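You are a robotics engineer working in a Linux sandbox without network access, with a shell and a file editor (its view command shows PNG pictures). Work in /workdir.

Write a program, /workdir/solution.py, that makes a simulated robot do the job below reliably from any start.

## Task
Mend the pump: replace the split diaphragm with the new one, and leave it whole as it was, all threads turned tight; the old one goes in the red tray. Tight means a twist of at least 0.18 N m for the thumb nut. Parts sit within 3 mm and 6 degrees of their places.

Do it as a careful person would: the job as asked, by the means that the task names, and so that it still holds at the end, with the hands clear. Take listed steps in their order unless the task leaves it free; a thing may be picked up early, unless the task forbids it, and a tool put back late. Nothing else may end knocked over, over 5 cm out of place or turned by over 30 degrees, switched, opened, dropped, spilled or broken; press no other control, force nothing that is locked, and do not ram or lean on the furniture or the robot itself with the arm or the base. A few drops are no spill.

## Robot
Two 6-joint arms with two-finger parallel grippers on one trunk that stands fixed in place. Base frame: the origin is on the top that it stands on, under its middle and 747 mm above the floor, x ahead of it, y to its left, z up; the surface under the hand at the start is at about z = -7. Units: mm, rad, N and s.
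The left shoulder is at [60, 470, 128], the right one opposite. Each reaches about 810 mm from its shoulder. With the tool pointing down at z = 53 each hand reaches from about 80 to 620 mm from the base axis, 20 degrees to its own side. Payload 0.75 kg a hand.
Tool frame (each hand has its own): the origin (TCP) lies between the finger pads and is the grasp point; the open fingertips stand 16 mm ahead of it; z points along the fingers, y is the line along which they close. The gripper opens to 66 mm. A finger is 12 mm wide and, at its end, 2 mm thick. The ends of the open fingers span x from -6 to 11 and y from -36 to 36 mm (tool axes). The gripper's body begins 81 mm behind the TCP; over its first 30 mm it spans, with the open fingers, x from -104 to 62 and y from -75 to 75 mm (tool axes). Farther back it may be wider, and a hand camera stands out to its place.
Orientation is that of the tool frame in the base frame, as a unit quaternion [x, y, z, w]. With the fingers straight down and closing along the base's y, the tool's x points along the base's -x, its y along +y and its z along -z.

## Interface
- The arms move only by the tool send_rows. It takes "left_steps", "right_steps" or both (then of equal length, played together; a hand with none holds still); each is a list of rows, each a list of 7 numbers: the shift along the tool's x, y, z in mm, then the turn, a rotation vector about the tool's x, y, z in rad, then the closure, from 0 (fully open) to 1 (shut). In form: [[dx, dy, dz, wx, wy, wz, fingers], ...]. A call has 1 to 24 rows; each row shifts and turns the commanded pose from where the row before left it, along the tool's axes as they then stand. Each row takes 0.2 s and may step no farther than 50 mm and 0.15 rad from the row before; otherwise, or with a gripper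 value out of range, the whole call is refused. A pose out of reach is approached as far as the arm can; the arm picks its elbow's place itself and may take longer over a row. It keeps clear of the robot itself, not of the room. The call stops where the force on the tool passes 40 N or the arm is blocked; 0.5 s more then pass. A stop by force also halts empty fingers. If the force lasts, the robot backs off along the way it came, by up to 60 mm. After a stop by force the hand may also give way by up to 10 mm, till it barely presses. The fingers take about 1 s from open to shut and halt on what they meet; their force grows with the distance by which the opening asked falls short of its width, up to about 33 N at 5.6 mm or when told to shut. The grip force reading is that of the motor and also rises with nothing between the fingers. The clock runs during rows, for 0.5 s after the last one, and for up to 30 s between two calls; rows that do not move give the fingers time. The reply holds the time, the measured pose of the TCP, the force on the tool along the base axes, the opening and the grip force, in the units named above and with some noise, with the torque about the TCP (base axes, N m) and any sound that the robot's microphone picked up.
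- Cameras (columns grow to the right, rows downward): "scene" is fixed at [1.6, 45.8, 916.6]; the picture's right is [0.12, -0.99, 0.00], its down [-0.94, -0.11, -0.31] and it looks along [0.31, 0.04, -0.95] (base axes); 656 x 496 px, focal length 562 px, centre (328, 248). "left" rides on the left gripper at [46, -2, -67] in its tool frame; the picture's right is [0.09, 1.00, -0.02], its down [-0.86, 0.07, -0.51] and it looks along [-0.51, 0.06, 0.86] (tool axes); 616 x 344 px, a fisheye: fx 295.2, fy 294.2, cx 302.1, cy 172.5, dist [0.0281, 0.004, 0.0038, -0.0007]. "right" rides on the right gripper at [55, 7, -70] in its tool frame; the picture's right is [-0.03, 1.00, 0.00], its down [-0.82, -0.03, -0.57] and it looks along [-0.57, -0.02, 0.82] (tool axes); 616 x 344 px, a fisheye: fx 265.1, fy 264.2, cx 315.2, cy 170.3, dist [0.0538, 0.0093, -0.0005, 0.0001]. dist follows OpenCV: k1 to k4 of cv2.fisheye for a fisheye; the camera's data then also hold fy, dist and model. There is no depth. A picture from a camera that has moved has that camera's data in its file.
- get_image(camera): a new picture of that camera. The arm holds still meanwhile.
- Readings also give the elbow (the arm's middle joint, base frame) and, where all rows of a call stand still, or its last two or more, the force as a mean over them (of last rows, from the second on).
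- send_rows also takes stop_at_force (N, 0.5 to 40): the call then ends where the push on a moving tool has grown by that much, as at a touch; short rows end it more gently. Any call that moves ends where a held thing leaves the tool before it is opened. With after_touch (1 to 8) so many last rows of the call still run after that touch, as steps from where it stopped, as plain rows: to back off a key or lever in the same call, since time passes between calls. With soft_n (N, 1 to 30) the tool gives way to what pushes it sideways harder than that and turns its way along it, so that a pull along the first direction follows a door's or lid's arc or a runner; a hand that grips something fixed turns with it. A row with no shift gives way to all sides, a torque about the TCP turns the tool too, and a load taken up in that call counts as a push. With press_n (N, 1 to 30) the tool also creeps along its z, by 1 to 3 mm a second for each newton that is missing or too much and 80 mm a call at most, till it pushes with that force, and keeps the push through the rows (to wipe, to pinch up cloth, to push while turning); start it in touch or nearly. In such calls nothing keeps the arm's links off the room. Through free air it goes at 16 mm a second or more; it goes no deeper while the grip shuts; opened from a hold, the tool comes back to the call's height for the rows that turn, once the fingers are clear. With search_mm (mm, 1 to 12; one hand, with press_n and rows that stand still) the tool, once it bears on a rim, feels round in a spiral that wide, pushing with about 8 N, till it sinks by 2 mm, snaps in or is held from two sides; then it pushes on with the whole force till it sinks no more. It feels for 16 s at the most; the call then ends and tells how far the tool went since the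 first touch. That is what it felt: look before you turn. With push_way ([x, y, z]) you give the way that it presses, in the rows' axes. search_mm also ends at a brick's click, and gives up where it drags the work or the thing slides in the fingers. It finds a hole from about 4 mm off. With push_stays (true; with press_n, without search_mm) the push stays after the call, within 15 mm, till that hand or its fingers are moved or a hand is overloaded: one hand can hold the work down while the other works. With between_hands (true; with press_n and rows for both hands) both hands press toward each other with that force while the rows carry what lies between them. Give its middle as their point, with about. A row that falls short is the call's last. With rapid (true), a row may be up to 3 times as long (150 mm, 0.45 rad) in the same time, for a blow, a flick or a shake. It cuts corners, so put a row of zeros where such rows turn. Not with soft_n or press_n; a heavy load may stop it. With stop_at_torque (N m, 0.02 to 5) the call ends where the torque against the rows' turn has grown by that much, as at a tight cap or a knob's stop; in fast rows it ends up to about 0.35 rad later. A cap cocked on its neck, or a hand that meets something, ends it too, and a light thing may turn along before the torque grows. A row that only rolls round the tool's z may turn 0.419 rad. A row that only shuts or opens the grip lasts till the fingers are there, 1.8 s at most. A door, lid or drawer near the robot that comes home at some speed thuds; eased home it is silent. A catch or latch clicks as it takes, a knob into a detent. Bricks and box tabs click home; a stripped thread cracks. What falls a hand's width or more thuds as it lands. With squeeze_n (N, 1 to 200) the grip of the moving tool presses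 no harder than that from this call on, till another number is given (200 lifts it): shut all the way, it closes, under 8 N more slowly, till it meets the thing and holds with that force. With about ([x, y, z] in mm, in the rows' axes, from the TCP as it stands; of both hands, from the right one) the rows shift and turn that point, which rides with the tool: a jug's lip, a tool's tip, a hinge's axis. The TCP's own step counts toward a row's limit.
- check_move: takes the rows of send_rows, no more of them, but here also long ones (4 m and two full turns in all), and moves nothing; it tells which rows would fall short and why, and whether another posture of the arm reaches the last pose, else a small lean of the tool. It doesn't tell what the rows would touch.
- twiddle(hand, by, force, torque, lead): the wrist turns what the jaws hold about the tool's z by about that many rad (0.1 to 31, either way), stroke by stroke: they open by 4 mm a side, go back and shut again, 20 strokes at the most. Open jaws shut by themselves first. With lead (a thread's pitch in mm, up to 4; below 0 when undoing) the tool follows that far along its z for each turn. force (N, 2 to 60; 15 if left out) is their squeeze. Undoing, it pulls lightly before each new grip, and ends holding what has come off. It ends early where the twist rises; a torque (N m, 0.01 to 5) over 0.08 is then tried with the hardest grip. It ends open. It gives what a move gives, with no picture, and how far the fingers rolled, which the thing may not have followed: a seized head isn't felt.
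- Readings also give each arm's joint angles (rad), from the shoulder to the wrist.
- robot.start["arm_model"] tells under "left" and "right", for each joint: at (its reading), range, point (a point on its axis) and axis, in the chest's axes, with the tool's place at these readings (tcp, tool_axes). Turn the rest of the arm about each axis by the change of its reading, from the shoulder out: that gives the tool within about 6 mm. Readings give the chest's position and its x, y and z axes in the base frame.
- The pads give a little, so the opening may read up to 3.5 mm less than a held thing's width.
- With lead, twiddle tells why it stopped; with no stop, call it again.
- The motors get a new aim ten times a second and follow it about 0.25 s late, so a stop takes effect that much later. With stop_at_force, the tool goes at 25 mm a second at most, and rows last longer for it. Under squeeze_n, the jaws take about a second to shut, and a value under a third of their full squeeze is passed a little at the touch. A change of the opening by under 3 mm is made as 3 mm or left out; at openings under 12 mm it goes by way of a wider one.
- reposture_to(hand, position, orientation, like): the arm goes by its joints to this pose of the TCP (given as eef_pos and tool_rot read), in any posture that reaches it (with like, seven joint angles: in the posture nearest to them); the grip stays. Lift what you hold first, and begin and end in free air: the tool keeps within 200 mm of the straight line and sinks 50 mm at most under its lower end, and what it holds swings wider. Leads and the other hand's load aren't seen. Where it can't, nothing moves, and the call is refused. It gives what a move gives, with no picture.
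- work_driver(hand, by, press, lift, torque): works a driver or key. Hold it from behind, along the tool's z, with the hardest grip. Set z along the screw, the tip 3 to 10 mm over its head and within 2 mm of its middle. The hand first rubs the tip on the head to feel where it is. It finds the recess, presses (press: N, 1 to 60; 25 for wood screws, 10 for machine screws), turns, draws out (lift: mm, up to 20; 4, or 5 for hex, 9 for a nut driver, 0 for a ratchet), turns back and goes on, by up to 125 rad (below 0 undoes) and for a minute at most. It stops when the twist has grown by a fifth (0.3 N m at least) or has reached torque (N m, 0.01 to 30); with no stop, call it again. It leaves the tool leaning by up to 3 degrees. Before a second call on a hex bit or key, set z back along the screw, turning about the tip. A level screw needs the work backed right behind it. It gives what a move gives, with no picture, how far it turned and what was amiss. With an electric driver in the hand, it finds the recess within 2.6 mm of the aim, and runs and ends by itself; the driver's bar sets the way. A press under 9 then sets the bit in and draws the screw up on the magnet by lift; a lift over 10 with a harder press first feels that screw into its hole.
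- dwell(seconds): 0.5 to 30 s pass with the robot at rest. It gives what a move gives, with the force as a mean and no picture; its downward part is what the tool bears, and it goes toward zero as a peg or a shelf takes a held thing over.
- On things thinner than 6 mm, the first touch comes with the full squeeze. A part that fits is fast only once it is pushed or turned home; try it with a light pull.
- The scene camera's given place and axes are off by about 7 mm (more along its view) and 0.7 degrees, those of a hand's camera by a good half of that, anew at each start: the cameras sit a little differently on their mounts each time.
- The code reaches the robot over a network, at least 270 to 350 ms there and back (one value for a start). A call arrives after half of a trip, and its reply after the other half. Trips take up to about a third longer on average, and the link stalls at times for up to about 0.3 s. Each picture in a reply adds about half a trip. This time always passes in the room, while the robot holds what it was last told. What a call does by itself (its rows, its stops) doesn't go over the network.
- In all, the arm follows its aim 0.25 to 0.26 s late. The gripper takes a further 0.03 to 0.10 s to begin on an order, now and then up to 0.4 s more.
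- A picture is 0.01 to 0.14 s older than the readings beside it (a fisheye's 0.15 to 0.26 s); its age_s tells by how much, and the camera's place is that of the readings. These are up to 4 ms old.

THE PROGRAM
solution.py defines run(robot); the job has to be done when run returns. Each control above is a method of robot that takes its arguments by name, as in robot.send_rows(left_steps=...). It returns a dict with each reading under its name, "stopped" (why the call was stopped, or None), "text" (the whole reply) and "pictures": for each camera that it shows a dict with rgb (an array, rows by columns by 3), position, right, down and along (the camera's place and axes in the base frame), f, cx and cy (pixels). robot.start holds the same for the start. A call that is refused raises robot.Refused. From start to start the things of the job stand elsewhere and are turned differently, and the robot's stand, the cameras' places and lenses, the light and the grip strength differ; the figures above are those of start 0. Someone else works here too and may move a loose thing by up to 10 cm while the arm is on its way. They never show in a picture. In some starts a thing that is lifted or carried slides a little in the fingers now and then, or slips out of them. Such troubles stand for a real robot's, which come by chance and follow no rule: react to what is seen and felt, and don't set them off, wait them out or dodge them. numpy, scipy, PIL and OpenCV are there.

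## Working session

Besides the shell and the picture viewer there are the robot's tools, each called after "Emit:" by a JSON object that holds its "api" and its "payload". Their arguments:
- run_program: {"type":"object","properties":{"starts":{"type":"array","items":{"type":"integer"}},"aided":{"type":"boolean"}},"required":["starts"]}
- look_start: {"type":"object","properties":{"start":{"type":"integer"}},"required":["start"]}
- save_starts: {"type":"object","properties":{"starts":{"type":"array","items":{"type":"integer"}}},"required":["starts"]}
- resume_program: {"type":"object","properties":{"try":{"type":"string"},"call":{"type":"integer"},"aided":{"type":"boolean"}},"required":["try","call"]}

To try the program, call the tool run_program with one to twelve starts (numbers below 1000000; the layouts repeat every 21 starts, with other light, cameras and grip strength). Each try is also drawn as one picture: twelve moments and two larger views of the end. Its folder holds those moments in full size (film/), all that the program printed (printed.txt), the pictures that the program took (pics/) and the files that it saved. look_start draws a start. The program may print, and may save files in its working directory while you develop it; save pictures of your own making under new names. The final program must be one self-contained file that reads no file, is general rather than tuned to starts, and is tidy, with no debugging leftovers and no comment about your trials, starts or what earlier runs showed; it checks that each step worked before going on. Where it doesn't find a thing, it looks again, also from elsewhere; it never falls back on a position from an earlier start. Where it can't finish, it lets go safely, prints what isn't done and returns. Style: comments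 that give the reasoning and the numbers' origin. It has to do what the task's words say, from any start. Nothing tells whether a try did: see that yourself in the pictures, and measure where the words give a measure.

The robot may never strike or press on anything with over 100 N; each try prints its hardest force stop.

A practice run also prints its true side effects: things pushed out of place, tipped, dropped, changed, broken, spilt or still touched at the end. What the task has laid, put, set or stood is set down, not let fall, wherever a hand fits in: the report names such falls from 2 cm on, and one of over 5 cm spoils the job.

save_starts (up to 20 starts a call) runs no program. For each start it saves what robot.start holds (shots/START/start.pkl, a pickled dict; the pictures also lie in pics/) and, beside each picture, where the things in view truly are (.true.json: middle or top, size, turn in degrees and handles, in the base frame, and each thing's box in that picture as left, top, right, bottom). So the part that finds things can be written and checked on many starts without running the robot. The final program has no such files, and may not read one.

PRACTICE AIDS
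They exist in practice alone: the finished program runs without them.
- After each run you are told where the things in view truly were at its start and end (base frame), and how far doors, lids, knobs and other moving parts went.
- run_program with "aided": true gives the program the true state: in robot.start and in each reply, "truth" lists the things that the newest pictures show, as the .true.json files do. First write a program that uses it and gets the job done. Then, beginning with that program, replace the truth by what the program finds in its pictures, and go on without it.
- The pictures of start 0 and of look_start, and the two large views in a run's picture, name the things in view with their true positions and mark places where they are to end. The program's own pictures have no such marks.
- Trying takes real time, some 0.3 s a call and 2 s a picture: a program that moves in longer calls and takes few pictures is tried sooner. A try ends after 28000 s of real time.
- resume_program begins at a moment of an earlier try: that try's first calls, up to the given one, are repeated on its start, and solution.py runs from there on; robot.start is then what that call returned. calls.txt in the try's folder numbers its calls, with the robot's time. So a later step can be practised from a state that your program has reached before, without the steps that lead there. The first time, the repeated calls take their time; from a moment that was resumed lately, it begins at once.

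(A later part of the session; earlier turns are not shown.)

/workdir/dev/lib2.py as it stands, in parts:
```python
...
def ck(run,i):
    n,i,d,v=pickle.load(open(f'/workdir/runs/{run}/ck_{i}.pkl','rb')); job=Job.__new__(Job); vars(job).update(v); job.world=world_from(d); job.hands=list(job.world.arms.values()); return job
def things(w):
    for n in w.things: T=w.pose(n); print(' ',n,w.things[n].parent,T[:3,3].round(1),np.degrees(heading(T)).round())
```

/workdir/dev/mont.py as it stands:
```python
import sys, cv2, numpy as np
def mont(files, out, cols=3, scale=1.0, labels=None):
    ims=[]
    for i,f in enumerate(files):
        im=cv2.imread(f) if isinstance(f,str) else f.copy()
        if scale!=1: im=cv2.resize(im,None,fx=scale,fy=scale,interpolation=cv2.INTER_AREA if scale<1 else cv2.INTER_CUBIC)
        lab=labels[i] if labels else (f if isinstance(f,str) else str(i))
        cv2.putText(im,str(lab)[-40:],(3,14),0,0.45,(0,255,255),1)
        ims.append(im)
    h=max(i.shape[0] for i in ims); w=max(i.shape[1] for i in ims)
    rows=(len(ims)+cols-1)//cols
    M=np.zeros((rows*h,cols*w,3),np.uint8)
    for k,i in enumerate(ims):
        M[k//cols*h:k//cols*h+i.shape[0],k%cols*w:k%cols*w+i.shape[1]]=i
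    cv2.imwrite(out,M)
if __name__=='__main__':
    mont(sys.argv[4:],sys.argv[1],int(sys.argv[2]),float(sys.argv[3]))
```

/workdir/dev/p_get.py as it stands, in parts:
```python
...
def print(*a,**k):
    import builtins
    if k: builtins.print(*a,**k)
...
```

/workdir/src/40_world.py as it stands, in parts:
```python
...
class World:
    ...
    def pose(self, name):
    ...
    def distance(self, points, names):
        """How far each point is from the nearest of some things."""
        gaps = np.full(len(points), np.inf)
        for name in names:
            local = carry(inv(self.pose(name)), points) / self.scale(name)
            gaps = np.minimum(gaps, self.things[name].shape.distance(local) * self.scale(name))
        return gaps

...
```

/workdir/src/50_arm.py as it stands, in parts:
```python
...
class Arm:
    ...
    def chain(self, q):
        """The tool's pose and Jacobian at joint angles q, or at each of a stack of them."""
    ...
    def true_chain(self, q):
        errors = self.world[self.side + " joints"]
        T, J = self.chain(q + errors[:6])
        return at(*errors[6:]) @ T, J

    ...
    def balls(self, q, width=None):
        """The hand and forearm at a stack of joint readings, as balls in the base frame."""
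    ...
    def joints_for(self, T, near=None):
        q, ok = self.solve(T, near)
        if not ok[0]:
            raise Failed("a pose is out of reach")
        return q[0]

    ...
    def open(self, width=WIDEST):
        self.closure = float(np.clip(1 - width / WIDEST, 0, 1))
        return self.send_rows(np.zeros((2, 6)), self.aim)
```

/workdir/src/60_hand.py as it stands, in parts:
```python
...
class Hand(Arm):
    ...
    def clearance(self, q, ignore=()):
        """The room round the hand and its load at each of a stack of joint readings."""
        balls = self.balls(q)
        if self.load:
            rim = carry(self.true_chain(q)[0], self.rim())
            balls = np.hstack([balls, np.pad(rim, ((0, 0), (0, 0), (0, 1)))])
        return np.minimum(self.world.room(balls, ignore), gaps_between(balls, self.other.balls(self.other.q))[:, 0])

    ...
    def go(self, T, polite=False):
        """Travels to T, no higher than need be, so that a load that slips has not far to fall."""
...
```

```bash
cd /workdir && cat src/60_hand.py | sed -n 1,260p
```

```text
# ---------------------------------------------------------------- getting about and handling things

MARGIN = 12.0                      # kept from everything on the way: moves end up to 5 mm off
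STEEPEST = 0.6                     # rad that the hand can always lean with its tips on the table
HOLD_DOWN = 12.0                   # N on the pump; friction in the joints adds about half as much
PLAY = 16.0                        # how much wider than a part the fingers open


def turned(T, turns):
    return np.array([T @ at(yaw=turn) for turn in turns])


def swept(balls, poses, backs, rises):
    """Balls together with copies of them drawn back along the fingers, and raised."""
    shifts = [0 * poses[:, :3, 2]] + [-back * poses[:, :3, 2] for back in backs] + [[[0, 0, rise]] for rise in rises]
    return np.hstack([balls + np.pad(shift, ((0, 0), (0, 1)))[:, None] for shift in shifts])


class Hand(Arm):
    """An arm that keeps clear of things, looks for them, picks them up and sets them down."""

    calibrated = False
    mishaps = ()                   # the joint readings at which the present step has gone wrong

    def rim(self):
        """Points all over the load, in the tool frame."""
        return carry(inv(self.pose), np.vstack([self.world.points(name)[::7] for name in self.world.on(self.side)]))

    def clearance(self, q, ignore=()):
        """The room round the hand and its load at each of a stack of joint readings."""
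        balls = self.balls(q)
        if self.load:
            rim = carry(self.true_chain(q)[0], self.rim())
            balls = np.hstack([balls, np.pad(rim, ((0, 0), (0, 0), (0, 1)))])
        return np.minimum(self.world.room(balls, ignore), gaps_between(balls, self.other.balls(self.other.q))[:, 0])

    def free_roll(self, way):
        """How far the wrist can roll one way over the pump, within its range and clear of the rest."""
        angles = np.arange(0.1, 6.4, 0.1)
        q = self.q + way * angles[:, None] * self.rolling
        room = self.clearance(q, self.world.all_of("pump"))
        least = np.where(angles < 1, min(MARGIN / 2, room[0] - 1), MARGIN - 2)     # it may start in a narrow place
        free = (way * q @ self.rolling < self.limits[5, 1] - 0.25) & (room > least)
        return angles[free.argmin()] - 0.1

    def went_wrong_at(self, q):
        """Which of a stack of postures are like one that has failed in this step; another may do better."""
        return np.any([abs(q - failed).max(1) < 0.3 for failed in self.mishaps], axis=0)

    def room_to_work(self, poses, width, ignore):
        """For each working pose: its joints, its balls, and the room there and on the way in and out."""
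        q, ok = self.solve(poses, planning=True)
        ok &= self.solve(at(z=20) @ poses, q, planning=True)[1]
        balls, room = self.balls(q, width), np.full(len(q), -np.inf)
        if ok.any():
            fingers, body = (swept(some, poses[ok], (15, 30, 50), (15, 30))
                             for some in np.split(balls[ok], [2 * len(FINGER_BALLS)], axis=1))
            # The fingers work close to things, and what lies just under their tips is no obstacle.
            room[ok] = np.minimum(self.world.room(fingers + [0, 0, 5, 0], ignore), self.world.room(body) - 8)
        return q, balls, np.where(self.went_wrong_at(q), np.minimum(room, 2.2), room)

    def rate(self, poses, width, ignore):
        """How good each working pose is: enough room, upright, the wrist not rolled far."""
        q, _, room = self.room_to_work(poses, width, ignore)
        merit = np.minimum(room, 5) - 0.3 * q[:, 5] ** 2 - 40 * (1 + poses[:, 2, 2])
        return np.where(room > 1, merit, -np.inf)

    def within_reach(self, T):
        """T, with the tips swung outward as far as it takes for the arm to reach it."""
        axis = rot([0, 0, self.bearing(T[:3, 3])]) @ [0, -1, 0]
        poses = np.array([frame(rot(lean * axis) @ T[:3, :3], T[:3, 3]) for lean in np.arange(0, 0.9, 0.08)])
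        return poses[self.solve(poses)[1].argmax()]

    def drawn_back(self, T, distance):
        """T drawn back along the fingers; with something behind the hand, only as far as was planned for."""
        back = self.within_reach(T @ at(z=-distance))
        room = self.world.room(self.balls(self.solve(back)[0]), self.world.all_of("pump"))[0]
        return back if distance <= 50 or room > MARGIN else self.drawn_back(T, 50)

    def go(self, T, polite=False):
        """Travels to T, no higher than need be, so that a load that slips has not far to fall."""
        ends = self.pose, T
        here, there = self.clearance(np.array([self.q, self.joints_for(T)]))
        enough = min(MARGIN, here, max(there, 4)) - 1.5
        top = max(end[2, 3] for end in ends)
        detours = [[]] + [[at(z=top + rise - end[2, 3]) @ end for end in ends if top + rise > end[2, 3]]
                          for rise in (0, 20, 45, 80)]
        # Near the other hand there is no room to turn, so it may have to step aside first.
        asides = [at(x, y, rise) for rise in (30, 110) for x, y in circle(130, 8)]
        detours += [[aside @ end for end in some] for aside in asides for some in (ends[:1], ends[1:], ends)]
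        for via in detours:
            via = [self.within_reach(stop) for stop in via] + [T]
            q, ok = self.solve(via)
            if ok.all() and self.clearance(q).min() > enough:
                path = self.route(via, 25 if self.load else 40)
                if self.clearance(np.linspace([self.q] + path[:-1], path, 4)[1:].reshape(-1, 6)).min() > enough:
                    return self.play(path)
        if polite or self.other.pressing or self.other.is_resting:
            self.mishaps += (self.joints_for(T),)
            raise Failed(f"the {self.side} hand finds no clear way")
        self.other.go(self.other.resting, polite=True)
        return self.go(T, polite=True)

    @property
    def resting(self):
        """Off to the side and high up, where the arm hides nothing from the scene camera."""
        side = np.sign(self.pivots[0, 1])
        return frame(pointing(0.5 * side), [260, 580 * side, 230])

    @property
    def is_resting(self):
        return np.linalg.norm((self.pose - self.resting)[:3, 3]) < 40

    def rest(self):
        if not self.is_resting:
            self.go(self.resting)

    def fold_away(self):
        """To rest while nothing is known of the room: in toward the shoulder first, then round."""
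        goal = self.joints_for(self.resting)
        folded = np.r_[self.q[0], goal[1:]]
        self.play([*np.linspace(self.q, folded, 7)[1:], *np.linspace(folded, goal, 13)[1:]])

    def views(self, point, distances, slant=(0, 0.75)):
        """Pictures of a point: from the handiest place, then each from a place unlike the others."""
        asides = (-0.9, 0.9) if self.load else (0,)       # a load hides the middle of the picture
        tools = [(leaning(self.bearing(point) + way, lean, roll), unit(np.array([-0.3, aside, 0.95])))
                 for way in np.radians(np.arange(0, 360, 45)) for lean in (0.1, 0.3, 0.55, 0.8)
                 for roll in np.arange(-np.pi, 3, np.pi / 8) for aside in asides]
        tools = [(R, R @ sight) for R, sight in tools if slant[0] <= np.arccos(-(R @ sight)[2]) < slant[1]]
        weights, been = np.array([0, 0, 0, 2.5, 2.5, 1]), []
        for distance in distances:
            poses = np.array([frame(R, point - R @ self.mount[:3, 3] - distance * sight) for R, sight in tools])
            q, ok = self.solve(poses, planning=True)
            ok &= poses[:, 2, 3] > self.world.table + 95  # over what isn't known yet, such as a cloth
            if ok.any():
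                ok[ok] = self.clearance(q[ok]) > 2 * MARGIN
            if ok.any():
                merit = -0.2 * abs(q - self.q)[:, 5] - 3 * (1 + poses[:, 2, 2])
                if been:
                    merit += np.minimum(cdist(q * weights, np.array(been) * weights).min(1), 1.5)
                self.go(poses[np.where(ok, merit, -np.inf).argmax()])
                been.append(self.q)
                yield self.look()

    def watch(self, name):
        """Looks at a thing, or at the pump if it is part of that; fails if it has been moved."""
        name = "pump" if name in self.world.on("pump") else name
        picture, was = self.look(), self.world.pose(name)
        if self.load:
            self.check_load(picture)
        # Close up, few of the pump's edges may show; where it has gone, under 0.3 of them seem to.
        if not (self.world.recognise(picture, name) or name == "pump" and self.world.see_whole(picture, name) > 0.4):
            self.world.lost.add(name)
            raise Failed(f"the {name} is not where it was")
        change = inv(was) @ self.world.pose(name)
        if np.hypot(*change[:2, 3]) > 20 or np.linalg.norm(rotvec(change[:3, :3])) > 0.2:
            raise Failed(f"the {name} has moved")
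        return picture

    def grip(self, name):
        return inv(self.pose) @ self.world.pose(name)

    def opening_for(self, name):
        return min(WIDEST, self.world.handle(name)[0] + PLAY)

    def reach_for(self, name, grasp, width, within=1.4):
        """Comes in along the fingers to a pose given in a thing's frame, looking on the way."""
        def target(back):
            return self.drawn_back(self.world.pose(name) @ grasp, back)

        self.open(width)
        self.go(target(70))
        self.watch(name)
        self.move(target(22), step=12)
        self.watch(name)
        self.move(target(0), step=6)
        self.settle(target(0), within)

    def pinch(self, name):
        self.open(0)
        if name in self.world.on("pump"):
            self.world.loosen("pump", shift=1.5, turn=0.015)
        give = np.inf if "diaphragm" in name else 5       # rubber squashes; the pads give by up to 3.5 mm
        if self.width < EMPTY or not -give < self.width - self.world.handle(name)[0] < 3:
            self.world.lost |= {name} - set(self.world.on("pump"))
            raise Failed(f"the fingers have missed the {name}")

    def take_hold(self, name, grasp):
        """Shuts on a part, and tells how it will sit in the hand: the pads centre and square it."""
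        grip, planned = self.grip(name), inv(grasp)[:3, :3]
        if PARTS[name].is_round:                          # its y may as well be the line of the fingers
            spin = rot([0, 0, np.arctan2(-grasp[0, 1], grasp[1, 1])])
            grip[:3, :3], planned = grip[:3, :3] @ spin, planned @ spin
        self.pinch(name)
        grip[1, 3] = inv(grasp)[1, 3]
        return frame(rot(rotvec(grip[:3, :3] @ planned.T) * [0, 1, 0]) @ planned, grip[:3, 3])

    def lift(self, name, grip):
        """Draws what the fingers hold straight up, off its pins or its seat."""
        world, start, before, in_pump = self.world, self.pose, self.world.remember(), name in self.world.on("pump")
        self.heard = self.other.heard = ""

        def popped():
            return "pop" in self.heard + self.other.heard

        # The soft joints make 0.6 N of each mm, and a push fit may take 25 N.
        for pull in (25,) if not in_pump else (14, 26, 38, 50) if name in PUSH_FITS else (16,):
            if pull > 25 and not popped():
                self.other.press(HOLD_DOWN + pull / 5)
            self.move(self.within_reach(at(z=pull) @ start), step=3, learn=0)
            if self.pose[2, 3] - start[2, 3] > 9:
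                break
        is_free, slid = self.pose[2, 3] - start[2, 3] > 7 and self.width > EMPTY, 0.0
        if is_free:
            world.put(name, self.side, grip, shift=(1, 0.3), lift=0.5, tilt=0.01,
                      turn=0.02 * (not PARTS[name].is_round))
            picture = self.look()
            self.check_load(picture)
            # What has slid toward the tips is taken afresh, unless it would not find its pins again.
            slid = (self.grip(name) - grip)[2, 3]
            is_free = slid < 4 or in_pump and world.in_pump(name)[2] > PARTS[name].entry
            if in_pump and is_free:
                world.loosen("pump", shift=1.5, turn=0.015)
                is_free = popped() or name == "cover" or world.has_stayed_down(picture, name)
        if not is_free:
            world.recall(before)
            if self.width > EMPTY:
                self.move(at(z=max(slid, 0)) @ start, step=3, learn=0)
            raise Failed(f"the {name} does not come up with the fingers")
        world.lost.discard(name)
        self.draw_clear()

    def draw_clear(self):
        """Rises with the load until that is above the table, and above the pump if it is over that."""
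        foot = self.world.in_pump(self.load)
        over_pump = self.load != "pump" and abs(foot[0]) < 100 and abs(foot[1]) < 50
        height = self.world.table + (STUD_TOP * self.world.size + MARGIN if over_pump else 25)
        rise = height - self.world.pose(self.load)[2, 3]
        if rise > 0:
            self.move(self.within_reach(at(z=rise) @ self.pose), step=8)

    def check_load(self, picture):
        """Sees where the load is in the fingers: as before, slid down between the pads, or pushed askew.
        One picture can't tell these well apart, so the plainest that fits is taken."""
        world, name = self.world, self.load
        world.loosen(name, shift=(0.15, 0.03), lift=0.1)
        before = world.remember()
        best, kept = world.see_whole(picture, name), world.remember()
        for shift, lift, tilt in ((0.4, 4, 0.02), (3, 3, 0.12)):
            if best < 0.85:
                world.recall(before)
                world.loosen(name, shift=(shift, 0.1), lift=lift, tilt=(0, tilt))
                share = world.see_whole(picture, name)
                if share > max(best + 0.12, 0.6):
                    best, kept = share, world.remember()
        world.recall(kept)

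    def back_off(self, distance=45):
```

```bash
cd /workdir && cat src/60_hand.py | sed -n 260,330p; cat dev/lib2.py; grep -n "def room" -A32 src/40_world.py
```

```text
    def back_off(self, distance=45):
        if self.pressing:
            self.press(0)
        self.move(self.drawn_back(self.pose, distance), step=10)

    def choose_place(self, places):
        """The first of some places that has room for the load and for the hand, if any has."""
        name, grip = self.load, self.grip(self.load)
        # What was picked up lying over is turned as far as the hand can lean, and tips the rest of the way.
        lean, axis = np.pi - tilt_of(grip), unit(np.cross([0, 0, 1], grip[2, :3]))
        tilts = sorted({max(lean - most, 0) for most in STEEPEST + np.arange(0, 0.5, 0.07)})
        for spot, tilt in ((spot, tilt) for spot in places for tilt in tilts):
            stance = self.world.resting(name, rot(tilt * axis))
            ways = [spot] if name == "pump" else turned(spot, PARTS[name].turns) @ stance
            poses = ways @ inv(grip)
            rating = self.rate(poses, self.opening_for(name), ())
            gap = self.world.distance(carry(at(z=6) @ poses[0], self.rim()), self.world.on("table")).min()
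            if rating.max() > -np.inf and gap > 4:
                return ways[rating.argmax()]
        return None

    def set_down(self, places, into=None):
        world, name, place, width = self.world, self.load, self.choose_place(places), self.opening_for(self.load)
        if place is None:
            raise Failed(f"there is no room to set the {name} down")
        # It stays high until the place has been seen, for someone may have put a thing there.
        height = np.clip((world.pose(name) - place)[2, 3], 30, STUD_TOP + MARGIN)
        self.go(self.within_reach(at(z=height) @ place @ inv(self.grip(name))))
        if into:
            self.watch(into)
        else:
            picture = self.look()
            self.check_load(picture)
            below = Plan(world, picture).cluttered()[0][np.linalg.norm(GROUND - place[:2, 3], axis=2) < 30]
            log("place", place[:3, 3], below.mean())  #DEV
            if below.mean() > 0.2:
                raise Failed(f"something lies where the {name} was to go")
        self.move(at(z=4) @ place @ inv(self.grip(name)), step=10)
        if not self.touch_down((world.pose(name) - place)[2, 3]):
            raise Failed(f"the {name} does not come down on the table")
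        log("ground", (world.pose(name) - place)[2, 3])  #DEV
        self.press(0)
        self.open(max(width, self.width + PLAY))
        world.lay(name, world.pose(name), 1.5)
        world.loosen(name, lift=4 * bool(into))
        self.back_off()
        if not world.see_whole(self.look(), name) > 0.7 or tilt_of(place) > 0.2:
            world.lost.add(name)
import sys,glob; sys.path.insert(0,'/workdir/dev')
from mont import mont
for f in sorted(glob.glob('/workdir/src/*.py'))+['/workdir/dev/hooks.py']: exec(compile(open(f).read(),f,'exec'))
np.set_printoptions(precision=2,suppress=True,linewidth=200)
SHOW=set()
def log(k,*a):
    if k in SHOW: print('  #',k,*[round(float(x),2) if isinstance(x,(float,np.floating)) else x for x in a if not isinstance(x,Picture)])
def load(f):
    out=[]; f=open(f,'rb')
    while True:
        try: out.append(pickle.load(f))
        except Exception: return out
def views(run,lo=0,hi=1e9,which='after'):
    d=glob.glob(f'/workdir/runs/{run}*')[0] if not os.path.exists(f'/workdir/runs/{run}') else f'/workdir/runs/{run}'; out={}; p=None
    L=load(d+'/log.pkl'); files=iter(sorted((f for f in glob.glob(d+'/pics/*.png') if not os.path.basename(f).startswith('000_')),key=lambda f:int(os.path.basename(f).split('_')[0]))[-sum(x[0]=='get_image' for x in L):])
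    for n,kw,r in L:
        if n=='get_image':
            c=kw['camera']; p=None; file=next(files); assert file.endswith(c+'.png')
            if lo<=r['n']<=hi:
                r['pictures'][c]['rgb']=cv2.imread(file)[...,::-1]
                p=out[r['n']]=Picture(r,c); p.truth=r.get('truth'); p.n=r['n']; p.fits=[]
        elif n=='note' and p is not None:
            for k in ('before','after'):
                if k in kw: setattr(p,k,kw[k])
    for p in out.values():
        p.w=world_from(getattr(p,which,p.before))
        p.joints={k:a.q for k,a in p.w.arms.items()}
    return out
def draw(p,w=None,names=None):
    w=w or p.w; p.fits=[]; N=list(w.things); sc=[w.in_view(p,n) for n in N]
    for n in names or [n for n in N if n not in('stand','leaflet')]:
        try: e=visible_edges(p,sc,N.index(n),w.hidden_by_arms(p)); p.fits.append(dict(e,sup=np.ones(len(e['uv']))))
        except Exception: pass
    return overlay(p)
def ck(run,i):
    n,i,d,v=pickle.load(open(f'/workdir/runs/{run}/ck_{i}.pkl','rb')); job=Job.__new__(Job); vars(job).update(v); job.world=world_from(d); job.hands=list(job.world.arms.values()); return job
def things(w):
    for n in w.things: T=w.pose(n); print(' ',n,w.things[n].parent,T[:3,3].round(1),np.degrees(heading(T)).round())
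232:    def room(self, balls, ignore=()):
233-        """The least gap between each set of balls and the table with all that stands on it."""
234-        flat = balls.reshape(-1, 4)
235-        gaps = np.minimum(flat[:, 2] - self.table, self.distance(flat[:, :3], set(self.on("table")) - set(ignore)))
236-        return (gaps - flat[:, 3]).reshape(balls.shape[:2]).min(1)
237-
238-    def is_overturned(self, name):
239-        return tilt_of(self.pose(name)) > 0.9
240-
241-    def handle(self, name):
242-        """How a part is gripped as it lies now: its width there, and the fingertips' frame in its own."""
243-        part, side_up = PARTS[name], self.pose(name)[2, 1]
244-        if "diaphragm" in name and self.is_overturned(name):     # it lies on its stem
245-            return 28.8 * self.size, at(z=1.2)
246-        if name == "lever" and abs(side_up) > 0.6:
247-            return 8.0 * self.size, frame(rot([-np.sign(side_up) * np.pi / 2, 0, 0]), [0, 0, 4]) @ at(z=-1.5)
248-        closed = name == "pump" and set(STUDS) <= set(self.on(name))      # then its cover can bear it
249-        return part.across * self.size, at(z=(part.tips + 33 * closed) * self.size)
250-
251-    def seat(self, name):
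252-        return self.pose("pump") @ at(*np.multiply(PARTS[name].seat, self.size))
253-
254-    def in_pump(self, name):
255-        """Where a part's foot is in the pump, at size 1."""
256-        return (inv(self.pose("pump")) @ self.pose(name))[:3, 3] / self.size
257-
258-    def raised(self, name):
259-        """How far a nut stands above the cover."""
260-        return self.in_pump(name)[2] - ROOF
261-
262-    def thread(self, name, raised, lift):
263-        """Takes a nut to be on its stud, so far raised, give or take lift. Loose, it rides on the thread."""
264-        self.put(name, "pump", at(STUDS[name], 0, ROOF + np.clip(raised, 0, THREAD + PITCH)), shift=0.3, lift=lift)
```

```bash
cd /workdir && cat src/50_arm.py
```

```text
# ---------------------------------------------------------------- the arms

JOINTS = [0, 1, 3, 4, 5, 6]        # the third of the seven readings is a fixed joint
# Half of the band within which friction holds each joint while its aim moves. This and the
# stiffness are measured by comparing the joints' readings with their aims, free and under load.
STICK = np.array([0.0025, 0.001, 0.007, 0.0025, 0.004, 0.0025])
SHOULDER = np.eye(6)[1]
STIFFNESS = np.array([43, 265, 227, 78, 37, 10.4])      # N m per rad
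RUN_UP = np.array([-0.012, -0.02, -0.025, 0, 0, -0.025])   # each about twice that joint's jump
MIDDLING = np.array([0, 0.2, 1.7, 0, 1.27, 0])              # fingers down, 44 cm out
WIDEST = 66.0
EMPTY = 0.5                        # shut fingers read 0; on a squashed rubber stem, about 1.5


def pointing(yaw, lean=0.0):
    """Tool axes for fingers down and the camera looking along yaw; lean swings the tips that way."""
    return rot([0, 0, yaw]) @ rot([0, -lean, 0]) @ np.diag([-1.0, 1.0, -1.0])


def leaning(way, lean, roll):
    """Tool axes with the tips swung toward the heading `way`, then rolled about themselves."""
    return pointing(way, lean) @ rot([0, 0, -roll])


def gaps_between(some, others):
    """The least gap between each of some sets of balls and each of the others."""
    flat = others.reshape(-1, 4)
    return np.array([((cdist(balls[:, :3], flat[:, :3]) - balls[:, 3:]).min(0) - flat[:, 3])
                     .reshape(len(others), -1).min(1) for balls in some])


class Arm:
    """One arm. Poses are true ones: the readings corrected by the world's calibration."""

    def __init__(self, robot, world, side):
        self.robot, self.world, self.side = robot, world, side
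        start, model = robot.start, robot.start["arm_model"][side]
        chest = np.array(start["chest position"])
        self.zero, self.limits = np.array(model["at"])[JOINTS], np.array(model["range"])[JOINTS]
        self.pivots, self.axes = np.array(model["point"])[JOINTS] + chest, unit(np.array(model["axis"])[JOINTS])
        spins = [np.cross(np.eye(3), axis) for axis in self.axes]
        self.twists = np.array([np.pad(np.c_[K, -K @ p], ((0, 1), (0, 0))) for K, p in zip(spins, self.pivots)])
        self.home = frame(Rotation.from_matrix(np.transpose(model["tool_axes"])).as_matrix(),
                          np.array(model["tcp"]) + chest)
        self.rolling = np.eye(6)[5] * np.sign(self.axes[5, 2])
        self.take(start)
        self.stated_mount = inv(self.read) @ Picture(start, side).read
        self.closure, self.heard, self._correction = 0.0, "", (None, None)
        self.forget_aim()
        world.arms[side] = self
        # The readings err by an offset in each joint, larger in the wrist, and a shift of the foot.
        world.reset(side + " joints", [0.012, 0.012, 0.012, 0.04, 0.04, 0.045, 5, 5, 4])
        world.reset(side + " mount", [4, 4, 5, 0.005, 0.005, 0.005])
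        self.shake()

    @property
    def other(self):
        return self.world.arms["right" if self.side == "left" else "left"]

    @property
    def load(self):
        return next(iter(self.world.on(self.side)), None)

    def shake(self):
        """What the calibration leaves unexplained is new after every move."""
        self.world.reset(self.side + " play", [0.25, 0.25, 0.3, 0.002, 0.002, 0.002])

    def take(self, reply):
        side = self.side
        self.read = frame(Rotation.from_quat(reply[side + "_tool_rot"]).as_matrix(), reply[side + "_eef_pos"])
        coarse = np.array(reply[side + "_joint angles"])[JOINTS]
        # The position is read more finely than the joints, so it sharpens their angles.
        T, J = self.chain(coarse)
        self.q = coarse + J[:3].T @ np.linalg.solve(J[:3] @ J[:3].T + 3e3 * np.eye(3), self.read[:3, 3] - T[:3, 3])
        self.width = reply[side + "_grip_width"]
        self.force = np.array(reply[side + "_contact_force"])  #DEV
        self.twist = reply[side + "_wrist_torque"][2]

    def chain(self, q):
        """The tool's pose and Jacobian at joint angles q, or at each of a stack of them."""
        angle = (q - self.zero)[..., None, None]
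        turns = np.eye(4) + np.sin(angle) * self.twists + (1 - np.cos(angle)) * (self.twists @ self.twists)
        for i in range(1, 6):
            turns[..., i, :, :] = turns[..., i - 1, :, :] @ turns[..., i, :, :]
        T = turns[..., 5, :, :] @ self.home
        axes, pivots = (np.einsum("...ijk,ik->...ij", turns[..., :3, :3], v) for v in (self.axes, self.pivots))
        levers = T[..., None, :3, 3] - pivots - turns[..., :3, 3]
        return T, np.concatenate([np.cross(axes, levers), axes], -1).swapaxes(-1, -2)

    def true_chain(self, q):
        errors = self.world[self.side + " joints"]
        T, J = self.chain(q + errors[:6])
        return at(*errors[6:]) @ T, J

    def corrected(self, q, read):
        """Where the tool truly is when the joints read q and the tool's pose reads `read`."""
        key = self.world[self.side + " joints"].tobytes() + q.tobytes()
        if self._correction[0] != key:
            self._correction = key, self.true_chain(q)[0] @ inv(self.chain(q)[0])
        return self._correction[1] @ read @ from_six(self.world[self.side + " play"])

    @property
    def pose(self):
        return self.corrected(self.q, self.read)

    @property
    def mount(self):
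        return self.stated_mount @ from_six(self.world[self.side + " mount"])

    def balls(self, q, width=None):
        """The hand and forearm at a stack of joint readings, as balls in the base frame."""
        T, J = self.true_chain(np.atleast_2d(q))
        finger = FINGER_BALLS + [0, (self.width if width is None else width) / 2, 0, 0]
        hand = np.vstack([finger, finger * [1, -1, 1, 1], [*carry(self.stated_mount, [0, 0, -10]), 15], BODY_BALLS])
        places = carry(T, hand[:, :3])
        to_elbow = J[:, None, 3:, 3] * np.sign(self.axes[3] @ (self.pivots[2] - self.pivots[4]))
        places = np.hstack([places, places[:, -1:] + FOREARM[:, :1] * to_elbow])
        return np.dstack([places, np.broadcast_to(np.r_[hand[:, 3], FOREARM[:, 1]], places.shape[:2])])

    def whole(self, q):
        """The arm's balls with the upper arm's, which rises to a corner 6 cm behind the elbow."""
        balls = self.balls(q)[0]
        return np.vstack([balls, np.linspace([*self.pivots[1], 40], 2.4 * balls[-1] - 1.4 * balls[-2], 10)])

    def solve(self, poses, near=None, planning=False):
        """The joint readings at which the tool truly is at each pose, and which are in reach. Plans
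        keep some reach to spare, for a closer look will shift them."""
        errors = self.world[self.side + " joints"]
        poses = at(*-errors[6:]) @ np.reshape(poses, (-1, 4, 4))
        if near is None:                                  # a middling posture, swung round to the pose
            near = np.tile(MIDDLING, (len(poses), 1))
            near[:, 0] = self.bearing(poses[:, :3, 3]) * np.sign(self.axes[0, 2])
            rest = self.chain(near)[0].swapaxes(1, 2)[:, :2, :3] @ poses[:, :3, :2]
            near[:, 5] = np.arctan2(rest[:, 0, 1] - rest[:, 1, 0], rest[:, 0, 0] + rest[:, 1, 1]) * self.rolling[5]
        q = np.atleast_2d(near) + errors[:6]
        for _ in range(14):
            now, J = self.chain(q)
            miss = np.c_[(poses - now)[:, :3, 3], np.cross(now[:, :3, :3], poses[:, :3, :3], axis=1).sum(2) / 2]
            step = np.linalg.solve(J + 1e-9 * np.eye(6), miss[..., None])[..., 0]
            longest = np.abs(step).max(1)
            q = q + step / np.maximum(1, longest / 0.4)[:, None]
            if longest.max() < 1e-4:
                break
        q = wrap(q - errors[:6])
        # A nearly straight elbow or wrist makes the arm hard to aim, so those are kept bent.
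        low = np.maximum(self.limits[:, 0], [-np.pi, -np.pi, 0.43, -1.42, 0.18, -np.pi])
        high = np.minimum(self.limits[:, 1], [np.pi, np.pi, np.pi, 1.42, np.pi, np.pi])
        margin = np.array([0.07, 0.07, 0.12, 0.12, 0.12, 0.25]) if planning else 0.02
        fits = np.all((q > low + margin) & (q < high - margin), 1) & (longest < 1e-3)
        # The robot lets the gripper's rail come no nearer to the shoulder, as check_move tells.
        rail = carry(poses, BODY_BALLS[:12, :3])
        return q, fits & np.all((self.radius(rail) > 131 + 6 * planning) | (rail[..., 2] > 220), 1)

    def joints_for(self, T, near=None):
        q, ok = self.solve(T, near)
        if not ok[0]:
            raise Failed("a pose is out of reach")
        return q[0]

    def bearing(self, point):
        """The heading from the shoulder to a point."""
        return np.arctan2(point[..., 1] - self.pivots[0, 1], point[..., 0] - self.pivots[0, 0])

    def radius(self, point):
        """How far out from the shoulder a point is."""
        return np.linalg.norm(point[..., :2] - self.pivots[0, :2], axis=-1)

    def look(self):
        picture = self.world.photograph(self.robot, self.side)
        self.read = picture.read @ inv(self.stated_mount)
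        return picture

    def slack(self, q):
        """Half of the band within which friction holds each joint; the shoulder's grows with reach."""
        return STICK + 4e-5 * self.radius(self.chain(q)[0][:3, 3]) * SHOULDER

    def lead(self, q, edge):
        """How far the aims must be ahead of q; edge is where in its band each joint is (-1 to 1)."""
        return self.bias + (edge - SHOULDER) * self.slack(q)

    def forget_aim(self):
        """The robot has set the commanded pose to the measured one."""
        self.aim, self.bias, self.pressing = self.q.copy(), 0.01 * SHOULDER, False
        self.edge = SHOULDER - self.bias / self.slack(self.q)

    def send(self, aims, **options):
        """Plays joint aims, one row for each, or more where a row can't be that long."""
        rows, last = [], self.chain(self.aim)[0]
        for aim in aims:
            T = self.chain(aim)[0]
            step = to_six(inv(last) @ T)
            n = int(max(np.linalg.norm(step[:3]) / 49, np.linalg.norm(step[3:]) / 0.148)) + 1
            rows += [np.r_[rot(step[3:] * i / n).T @ step[:3], step[3:]] / n for i in range(n)]
            last = T
        return self.send_rows(rows, aims[-1], **options)

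    def send_rows(self, rows, aim, **options):
        """Plays rows. A stop that was not asked for, or the loss of the load, fails the step."""
        for i in range(0, len(rows), 24):
            steps = {self.side + "_steps": [np.r_[row, self.closure].round(6).tolist() for row in rows[i:i + 24]]}
            if self.other.pressing:                       # rows of zeros keep its push alive
                steps[self.other.side + "_steps"] = [[0.0] * 6 + [self.other.closure]] * len(rows[i:i + 24])
            reply = self.robot.send_rows(**steps, **options)
            self.heard += " ".join(line for line in reply["text"].splitlines() if "heard" in line)
            self.take(reply)
            self.other.take(reply)
            self.shake()
            log("call", self, dict(steps, **options), reply)  #DEV
            if reply["stopped"]:
                break
        self.aim = np.array(aim)
        for arm in (self, self.other):
            if "now the measured one" in reply["text"] or not arm.pressing and (
                    arm is not self or np.abs(arm.aim - arm.q).max() > 0.25):
                arm.forget_aim()
        if self.load and self.closure == 1 and (self.width < EMPTY or "left the tool" in (reply["stopped"] or "")):
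            name, T = self.load, self.world.pose(self.load)
            self.world.put(name, "table", at(*T[:2, 3], 0, heading(T)))
            raise Failed(f"the {name} slipped out of the fingers")
        if reply["stopped"] and not options:
            raise Failed(f"the {self.side} hand has run into something or lost its grip")
        return reply

    def press(self, force):
        """Bears down with the fingertips. The aims are set off joint by joint, by torque over
        stiffness; an aim that merely lay lower would push a leaning hand sideways as hard."""
        T, J = self.chain(self.q)
        lever = J[2] + np.cross(J[3:].T, TIP * T[:3, 2])[:, 2]
        give = -force * lever / 1000 / STIFFNESS
        self.edge = np.clip(give / 0.005, -1, 1)
        aim = self.q + give + self.lead(self.q, self.edge)
        self.pressing = True
        reply = self.send(np.linspace(self.aim, aim, 5)[[1, 2, 3, 4, 4]])
        self.pressing &= force > 0
        return reply

    def play(self, path, learn=0.6):
        """Takes the joints along a path, leading each by its friction, and learns from the miss."""
        aims, first, last, edge = [], self.q, self.q, self.edge
        for q in path:
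            edge = np.where(abs(q - last) > 0.0004, np.sign(q - last), edge)
            aims.append(q + self.lead(q, edge))
            last = q
        # Left at the edge of its band a joint creeps on, so the aims ease off at the end.
        self.edge = np.clip(edge, -0.5, 0.5)
        reply = self.send(aims + [aims[-1], last + self.lead(last, self.edge)])
        if learn:
            stuck = (abs(edge) == 1) & (abs(self.q - first) < 0.3 * abs(last - first))
            self.bias = self.bias + np.clip(learn * (last - self.q), -0.02, 0.02) + 0.001 * stuck * edge
        log("move", self, last)  #DEV
        return reply

    def route(self, poses, step):
        """Joint readings along a way through the poses that swings round the shoulder, close in."""
        path, first = [self.q], self.pose
        for T in poses:
            ends, goal = np.array([first, T])[:, :3, 3], self.joints_for(T)
            n = int(max(np.linalg.norm(ends[1] - ends[0]) / step, np.abs(goal - path[-1])[3:].max() / 0.13)) + 1
            radii = self.radius(ends)
            arc, radius, z = np.linspace(*np.c_[radii * self.bearing(ends), radii, ends[:, 2]], n + 1)[1:].T
            bearing = arc / radius
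            between = np.linspace(path[-1], goal, n + 1)[1:]
            stops = self.true_chain(between)[0]
            stops[:, :3, 3] = np.c_[self.pivots[0, :2] + radius[:, None] * np.c_[np.cos(bearing), np.sin(bearing)], z]
            exact, ok = self.solve(stops, between)
            path += [*np.where((ok & (abs(exact - between)[:, 5] < 1.5))[:, None], exact, between), goal]
            first = T
        return path[1:-1]                                 # each corner is there twice, so it isn't cut

    def move(self, *poses, step=25.0, **options):
        """A move through the poses; the end is right to within a millimetre or two."""
        return self.play(self.route(poses, step), **options)

    def downward(self, q):
        """The turn of the shoulder that lowers the tool by 1 mm."""
        return SHOULDER / -self.chain(q)[1][2, 1]

    def sink(self, depth):
        """Lowers the tool by the shoulder alone, so that no other joint jumps; returns how far it went."""
        height = self.pose[2, 3]
        self.play([self.q + part * depth * self.downward(self.q) for part in (0.3, 0.6, 1)], learn=0)
        return height - self.pose[2, 3]

    def touch_down(self, gap):
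        """Sinks until something bears the tool or its load; tells whether that was about `gap` lower."""
        stalls = 0
        while gap > -10 and stalls < 2:                   # far out, friction alone can stall the shoulder
            step = self.sink(np.clip(gap + 1, 4.5, 9) + 7 * stalls)
            gap, stalls = gap - step, stalls + (step < 2)
            if step < 2 and gap < 6:
                return True
        return False

    def is_at(self, goal, points, side):
        miss = np.subtract(*carry(self.chain(np.array([self.q, goal]))[0], points))
        log("gap", -miss.ravel())  #DEV
        return np.hypot(miss[:, 0], miss[:, 1]).max() < side and abs(miss[:, 2].mean()) < max(side, 1.3)

    def home_in(self, goal, points, side, tries):
        """Brings the joints to goal more finely than nudges can. A joint at rest breaks loose with a
        jump worth 2 mm, so all take the same run-up from above, until its end has been learnt."""
        T, J = self.chain(goal)
        J = J[:3] + np.cross(J[3:].T, T[:3, :3] @ points.mean(0)).T
        away = RUN_UP.copy()
        away[3:5] = np.linalg.solve(J[:2, 3:5], -J[:2] @ away)
        for _ in range(tries):
            self.play([goal + part * away for part in (0.5, 1, 1, 0.65, 0.3, 0)], learn=0.4)
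            if self.is_at(goal, points, side):
                break

    def settle(self, T, within):
        """Brings the fingertips to where they would be with the tool at T."""
        goal, tips = self.joints_for(T, self.q), np.array([[0, 0, TIP]])
        if not self.is_at(goal, tips, within):
            self.home_in(goal, tips, within, 3)
            if not self.is_at(goal, tips, 4.5):           # twice a free joint's jump
                raise Failed(f"something is in the way of the {self.side} hand")

    def roll(self, angle, speed=0.4, **options):
        """Turns the last joint alone; positive is anticlockwise seen from above."""
        n = int(abs(angle) / speed) + 1
        return self.send_rows([[0, 0, 0, 0, 0, -angle / n]] * n, self.aim + angle * self.rolling, **options)

    def open(self, width=WIDEST):
        self.closure = float(np.clip(1 - width / WIDEST, 0, 1))
        return self.send_rows(np.zeros((2, 6)), self.aim)
```

```bash
cd /workdir && cat > /tmp/a.py <<'E'
exec(open('/workdir/dev/lib2.py').read())
job=ck('067_start707',16); w=job.world; things(w)
r=w.arms['right']; l=w.arms['left']
l.q=l.joints_for(l.resting); l.read=l.chain(l.q)[0]
print(r.pose.round(2), r.q)
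print('here',r.clearance(np.array([r.q])), r.clearance(np.array([r.joints_for(r.resting)])))
b=r.balls(r.q)[0]
for n in w.things:
    try: print(n, (w.distance(b[:,:3],[n])-b[:,3]).min().round(1))
    except Exception as e: print(n,e)
def play(path,**k):
    path=np.array(path); c=r.clearance(path)
    for q,x in zip(path,c): print(r.true_chain(q)[0][:3,3].round(0), q.round(2), x.round(1))
r.play=play
r.go(r.resting)
E
python3 /tmp/a.py; ls runs/067_start707/film | head -20; grep -n "def distance" -A16 src/40_world.py
```

```text
  stand table [ 0.   0.  -1.8] 0.0
  leaflet table [384.  180.   -1.8] -87.0
  tray table [300.  -60.   -1.8] -106.0
  old diaphragm table [301.4 -70.8   1.4] -167.0
  new diaphragm pump [218.1 156.4  20.6] -18.0
  lever pump [218.1 156.4  32.9] -18.0
  keeper pump [183.  167.5  41. ] -18.0
  cover pump [226.3 154.7  10.4] -18.0
  pump table [226.8 153.7  -1.8] -18.0
  near nut pump [161.  174.4  60.3] -18.0
  far nut pump [293.  132.   60.3] -18.0
  wall table [618.    0.   -1.8] 0.0
[[  0.85  -0.35   0.4  138.01]
 [ -0.53  -0.61   0.59 124.76]
 [  0.03  -0.71  -0.7  125.23]
 [  0.     0.     0.     1.  ]] [ 1.56  0.49  1.41 -0.67  0.63 -0.61]
here [35.51] [147.06]
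stand 35.5
leaflet 250.4
tray 189.5
old diaphragm 228.8
new diaphragm 99.4
lever 82.1
keeper 72.0
cover 54.4
pump 59.5
near nut 50.6
far nut 135.3
wall 452.6
[159. 102. 131.] [ 1.54  0.45  1.44 -0.69  0.73 -0.47] 43.4
[179.  78. 136.] [ 1.52  0.42  1.45 -0.69  0.82 -0.35] 54.6
[199.  53. 142.] [ 1.49  0.39  1.47 -0.67  0.91 -0.25] 69.2
[219.  27. 147.] [ 1.45  0.36  1.49 -0.64  0.99 -0.15] 86.8
[238.  -1. 153.] [ 1.4   0.32  1.5  -0.61  1.06 -0.06] 106.9
[257. -30. 158.] [ 1.35  0.29  1.52 -0.58  1.12  0.02] 123.4
[275. -60. 164.] [ 1.29  0.25  1.55 -0.54  1.18  0.09] 125.5
[292. -92. 169.] [ 1.21  0.21  1.57 -0.5   1.22  0.16] 131.4
[ 308. -127.  175.] [ 1.13  0.16  1.6  -0.45  1.26  0.22] 139.5
[ 323. -163.  180.] [ 1.05  0.12  1.64 -0.41  1.3   0.27] 149.7
[ 335. -201.  186.] [ 0.95  0.07  1.67 -0.36  1.33  0.32] 148.0
[ 345. -242.  191.] [ 0.84  0.01  1.71 -0.32  1.35  0.35] 166.5
[ 352. -286.  197.] [ 0.71 -0.04  1.75 -0.27  1.37  0.37] 173.8
[ 355. -332.  202.] [ 0.57 -0.1   1.79 -0.22  1.39  0.37] 160.3
[ 353. -380.  208.] [ 0.42 -0.16  1.82 -0.17  1.42  0.35] 154.8
[ 344. -430.  213.] [ 0.24 -0.22  1.86 -0.12  1.44  0.32] 158.7
[ 327. -482.  219.] [ 0.04 -0.28  1.89 -0.07  1.47  0.26] 167.3
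[ 300. -533.  224.] [-0.18 -0.33  1.92 -0.03  1.52  0.17] 158.9
[ 260. -580.  230.] [-0.45 -0.38  1.94  0.01  1.57  0.04] 147.1
00_0s.png
01_52s.png
02_99s.png
03_176s.png
04_271s.png
05_414s.png
06_565s.png
07_732s.png
08_908s.png
09_1125s.png
10_1315s.png
11_1546s.png
224:    def distance(self, points, names):
225-        """How far each point is from the nearest of some things."""
226-        gaps = np.full(len(points), np.inf)
227-        for name in names:
228-            local = carry(inv(self.pose(name)), points) / self.scale(name)
229-            gaps = np.minimum(gaps, self.things[name].shape.distance(local) * self.scale(name))
230-        return gaps
231-
232-    def room(self, balls, ignore=()):
233-        """The least gap between each set of balls and the table with all that stands on it."""
234-        flat = balls.reshape(-1, 4)
235-        gaps = np.minimum(flat[:, 2] - self.table, self.distance(flat[:, :3], set(self.on("table")) - set(ignore)))
236-        return (gaps - flat[:, 3]).reshape(balls.shape[:2]).min(1)
237-
238-    def is_overturned(self, name):
239-        return tilt_of(self.pose(name)) > 0.9
240-
```

```bash
cd /workdir && ls runs/067_start707/pics | tail -4; ls runs/067_start707; python3 dev/mont.py view/a.jpg 2 1.0 runs/067_start707/film/10_1315s.png runs/067_start707/film/11_1546s.png $(ls runs/067_start707/ov/*.jpg | tail -2); grep -n "def holds" -A95 src/70_job.py
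```

```text
748_left.json
748_left.png
754_left.json
754_left.png
calls.txt
ck_0.pkl
ck_1.pkl
ck_10.pkl
ck_11.pkl
ck_12.pkl
ck_13.pkl
ck_14.pkl
ck_15.pkl
ck_16.pkl
ck_2.pkl
ck_3.pkl
ck_4.pkl
ck_5.pkl
ck_6.pkl
ck_7.pkl
ck_8.pkl
ck_9.pkl
film
film.png
log.pkl
out.txt
ov
pics
printed.txt
solution.py
277:    def holds(self, hand, name):
278-        """The poses in which a hand can hold the pump down for work on a part, and its balls there."""
279-        world = self.world
280-        spots = carry(world.pose("pump"), np.array(HOLDS[name]) * world.size)
281-        poses = np.array([frame(leaning(hand.bearing(spot) + way, lean, roll), spot) @ at(-3, 0, -TIP)
282-                          for spot in spots[world.distance(spots, world.all_of("pump")) < 2]
283-                          for way in np.arange(-2, 2.1, 0.4) for lean in (0.3, 0.55, 0.8) for roll in ALL_ROUND[::2]])
284-        _, balls, room = hand.room_to_work(poses, 0, ())
285-        return poses[room > 2], balls[room > 2]
286-
287-    def team(self, name):
288-        """The best way for one hand to pull or turn a part while the other holds the pump down."""
289-        world, plans, is_nut = self.world, [], name in STUDS
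290-        grasps = self.grasps(name, (0,) if is_nut else (0, 0.3, -0.3, 0.55, -0.55))
291-        poses = world.pose(name) @ grasps
292-        for worker in self.hands:
293-            q, balls, room = worker.room_to_work(poses, worker.opening_for(name), [name])
294-            works, (holds, holding) = np.flatnonzero(room > 1.5), self.holds(worker.other, name)
295-            if not (len(works) and len(holds)):
296-                continue
297-            apart = np.zeros((len(grasps), len(holds)))
298-            apart[works] = gaps_between(balls[works], holding)
299-            # The share of the push that counts against the pull, about whichever feet the pump tips.
300-            spots, pulled = carry(inv(world.pose("pump")) @ holds, [[3, 0, TIP]])[:, 0, :2], PARTS[name].seat[:2]
301-            leverage = np.min([(FEET + way * spots) / (FEET + way * np.array(pulled)) for way in (-1, 1)], axis=(0, 2))
302-            unsteady = 20 * (1 + holds[:, 2, 2]) + 6 * worker.other.went_wrong_at(worker.other.solve(holds)[0])
303-            for i in works:
304-                # Upright hands are best, and a nut wants room for long strokes.
305-                liking = 2 * min(room[i], 5) - 50 * (1 + grasps[i, 2, 2]) - unsteady
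306-                if is_nut:
307-                    stroke = sum(np.where((apart < MARGIN + 6) & (roll > roll[i]), roll, np.pi).min(0)
308-                                 for roll in (q[:, 5:], -q[:, 5:]))
309-                    liking += 6 * stroke - 999 * (stroke < 1.5)
310-                else:
311-                    liking += 30 * leverage - 999 * (leverage < 0.42) * (name in self.stubborn)
312-                few = np.argsort(-np.minimum(apart[i], 50) - liking)[:50]
313-                gaps = gaps_between(swept(balls[[i]], poses[[i]], (35, 70), () if is_nut else (30, 60)),
314-                                    swept(holding[few], holds[few], (50,), ()))[0]
315-                crossed = (holding[few, WRIST, 1] - balls[i, WRIST, 1]) * worker.pivots[0, 1] > 0
316-                merit = np.minimum(gaps, 25) + liking[few] - 999 * (gaps < 10) - 10 * crossed
317-                if merit.max() > -500:
318-                    plans.append((merit.max(), worker, grasps[i], inv(world.pose("pump")) @ holds[few[merit.argmax()]]))
319-                    plans[-1] += (gaps[merit.argmax()], stroke[few[merit.argmax()]] if is_nut else 0)  #DEV
320-        if not plans:
321-            return None
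322-        b = max(plans, key=lambda plan: plan[0]); log("team", name, b[1].side, b[0], b[4], b[5], np.arccos(-b[2][2, 2]), np.arccos(-b[3][2, 2]), carry(b[3], [3, 0, TIP]))  #DEV
323-        return max(plans, key=lambda plan: plan[0])[1:4]
324-
325-    def hold_for(self, name):
326-        """Holds the pump down, and puts the other hand's open fingers round a part."""
327-        self.make_room([(name, ())])
328-        worker, grasp, hold = self.team(name)
329-        holder = worker.other
330-        worker.rest()
331-        holder.reach_for("pump", at(z=5) @ hold, 0, within=2.2)
332-        holder.move(self.world.pose("pump") @ at(z=-1) @ hold, step=2, learn=0)
333-        holder.press(HOLD_DOWN)
334-        self.world.loosen("pump", shift=1.5, turn=0.015)
335-        worker.reach_for(name, grasp, worker.opening_for(name))
336-        return worker, grasp
337-
338-    def end_hold(self, holder):
339-        holder.back_off(60)
340-        self.world.loosen("pump", shift=1.5, turn=0.015)
341-
342-    def suits(self, place, tasks):
343-        """Whether the hands could team up at a place for each task: a part, and those that are off by then."""
344-        world, memory = self.world, self.world.remember()
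345-
346-        def can_do(name, gone):
347-            world.lay("pump", place, 1)
348-            world.things = {other: thing for other, thing in world.things.items() if other not in gone}
349-            plan = self.team(name)
350-            world.recall(memory)
351-            return plan is not None
352-
353-        return all(can_do(*task) for task in tasks)
354-
355-    def carry_pump(self, places, tasks):
356-        """Takes the pump to the first of some places that a hand can bring it to and that suits."""
357-        for place in places:
358-            ends = np.array([self.world.pose("pump"), place])[:, :3, 3]
359-            able = [hand for hand in self.hands if self.best_grasp(hand, "pump", place) is not None]
360-            if able and self.suits(place, tasks):
361-                hand = min(able, key=lambda hand: hand.radius(ends).max())
362-                log("move pump", place[:2, 3], np.degrees(heading(place)))  #DEV
363-                self.calibrate(hand)
364-                self.pick(hand, "pump", place)
365-                return hand.set_down([place])
366-        raise Failed("there is no place to carry the pump to")
367-
368-    def make_room(self, tasks):
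369-        """Carries the pump to where both hands can get at it, unless they can where it stands."""
370-        if not self.suits(self.world.pose("pump"), tasks):
371-            between_arms = np.linalg.norm(SPOTS - (220, 50), axis=2)
372-            yaws = np.radians([-60, -75, -45, -20, -90, -160])
```

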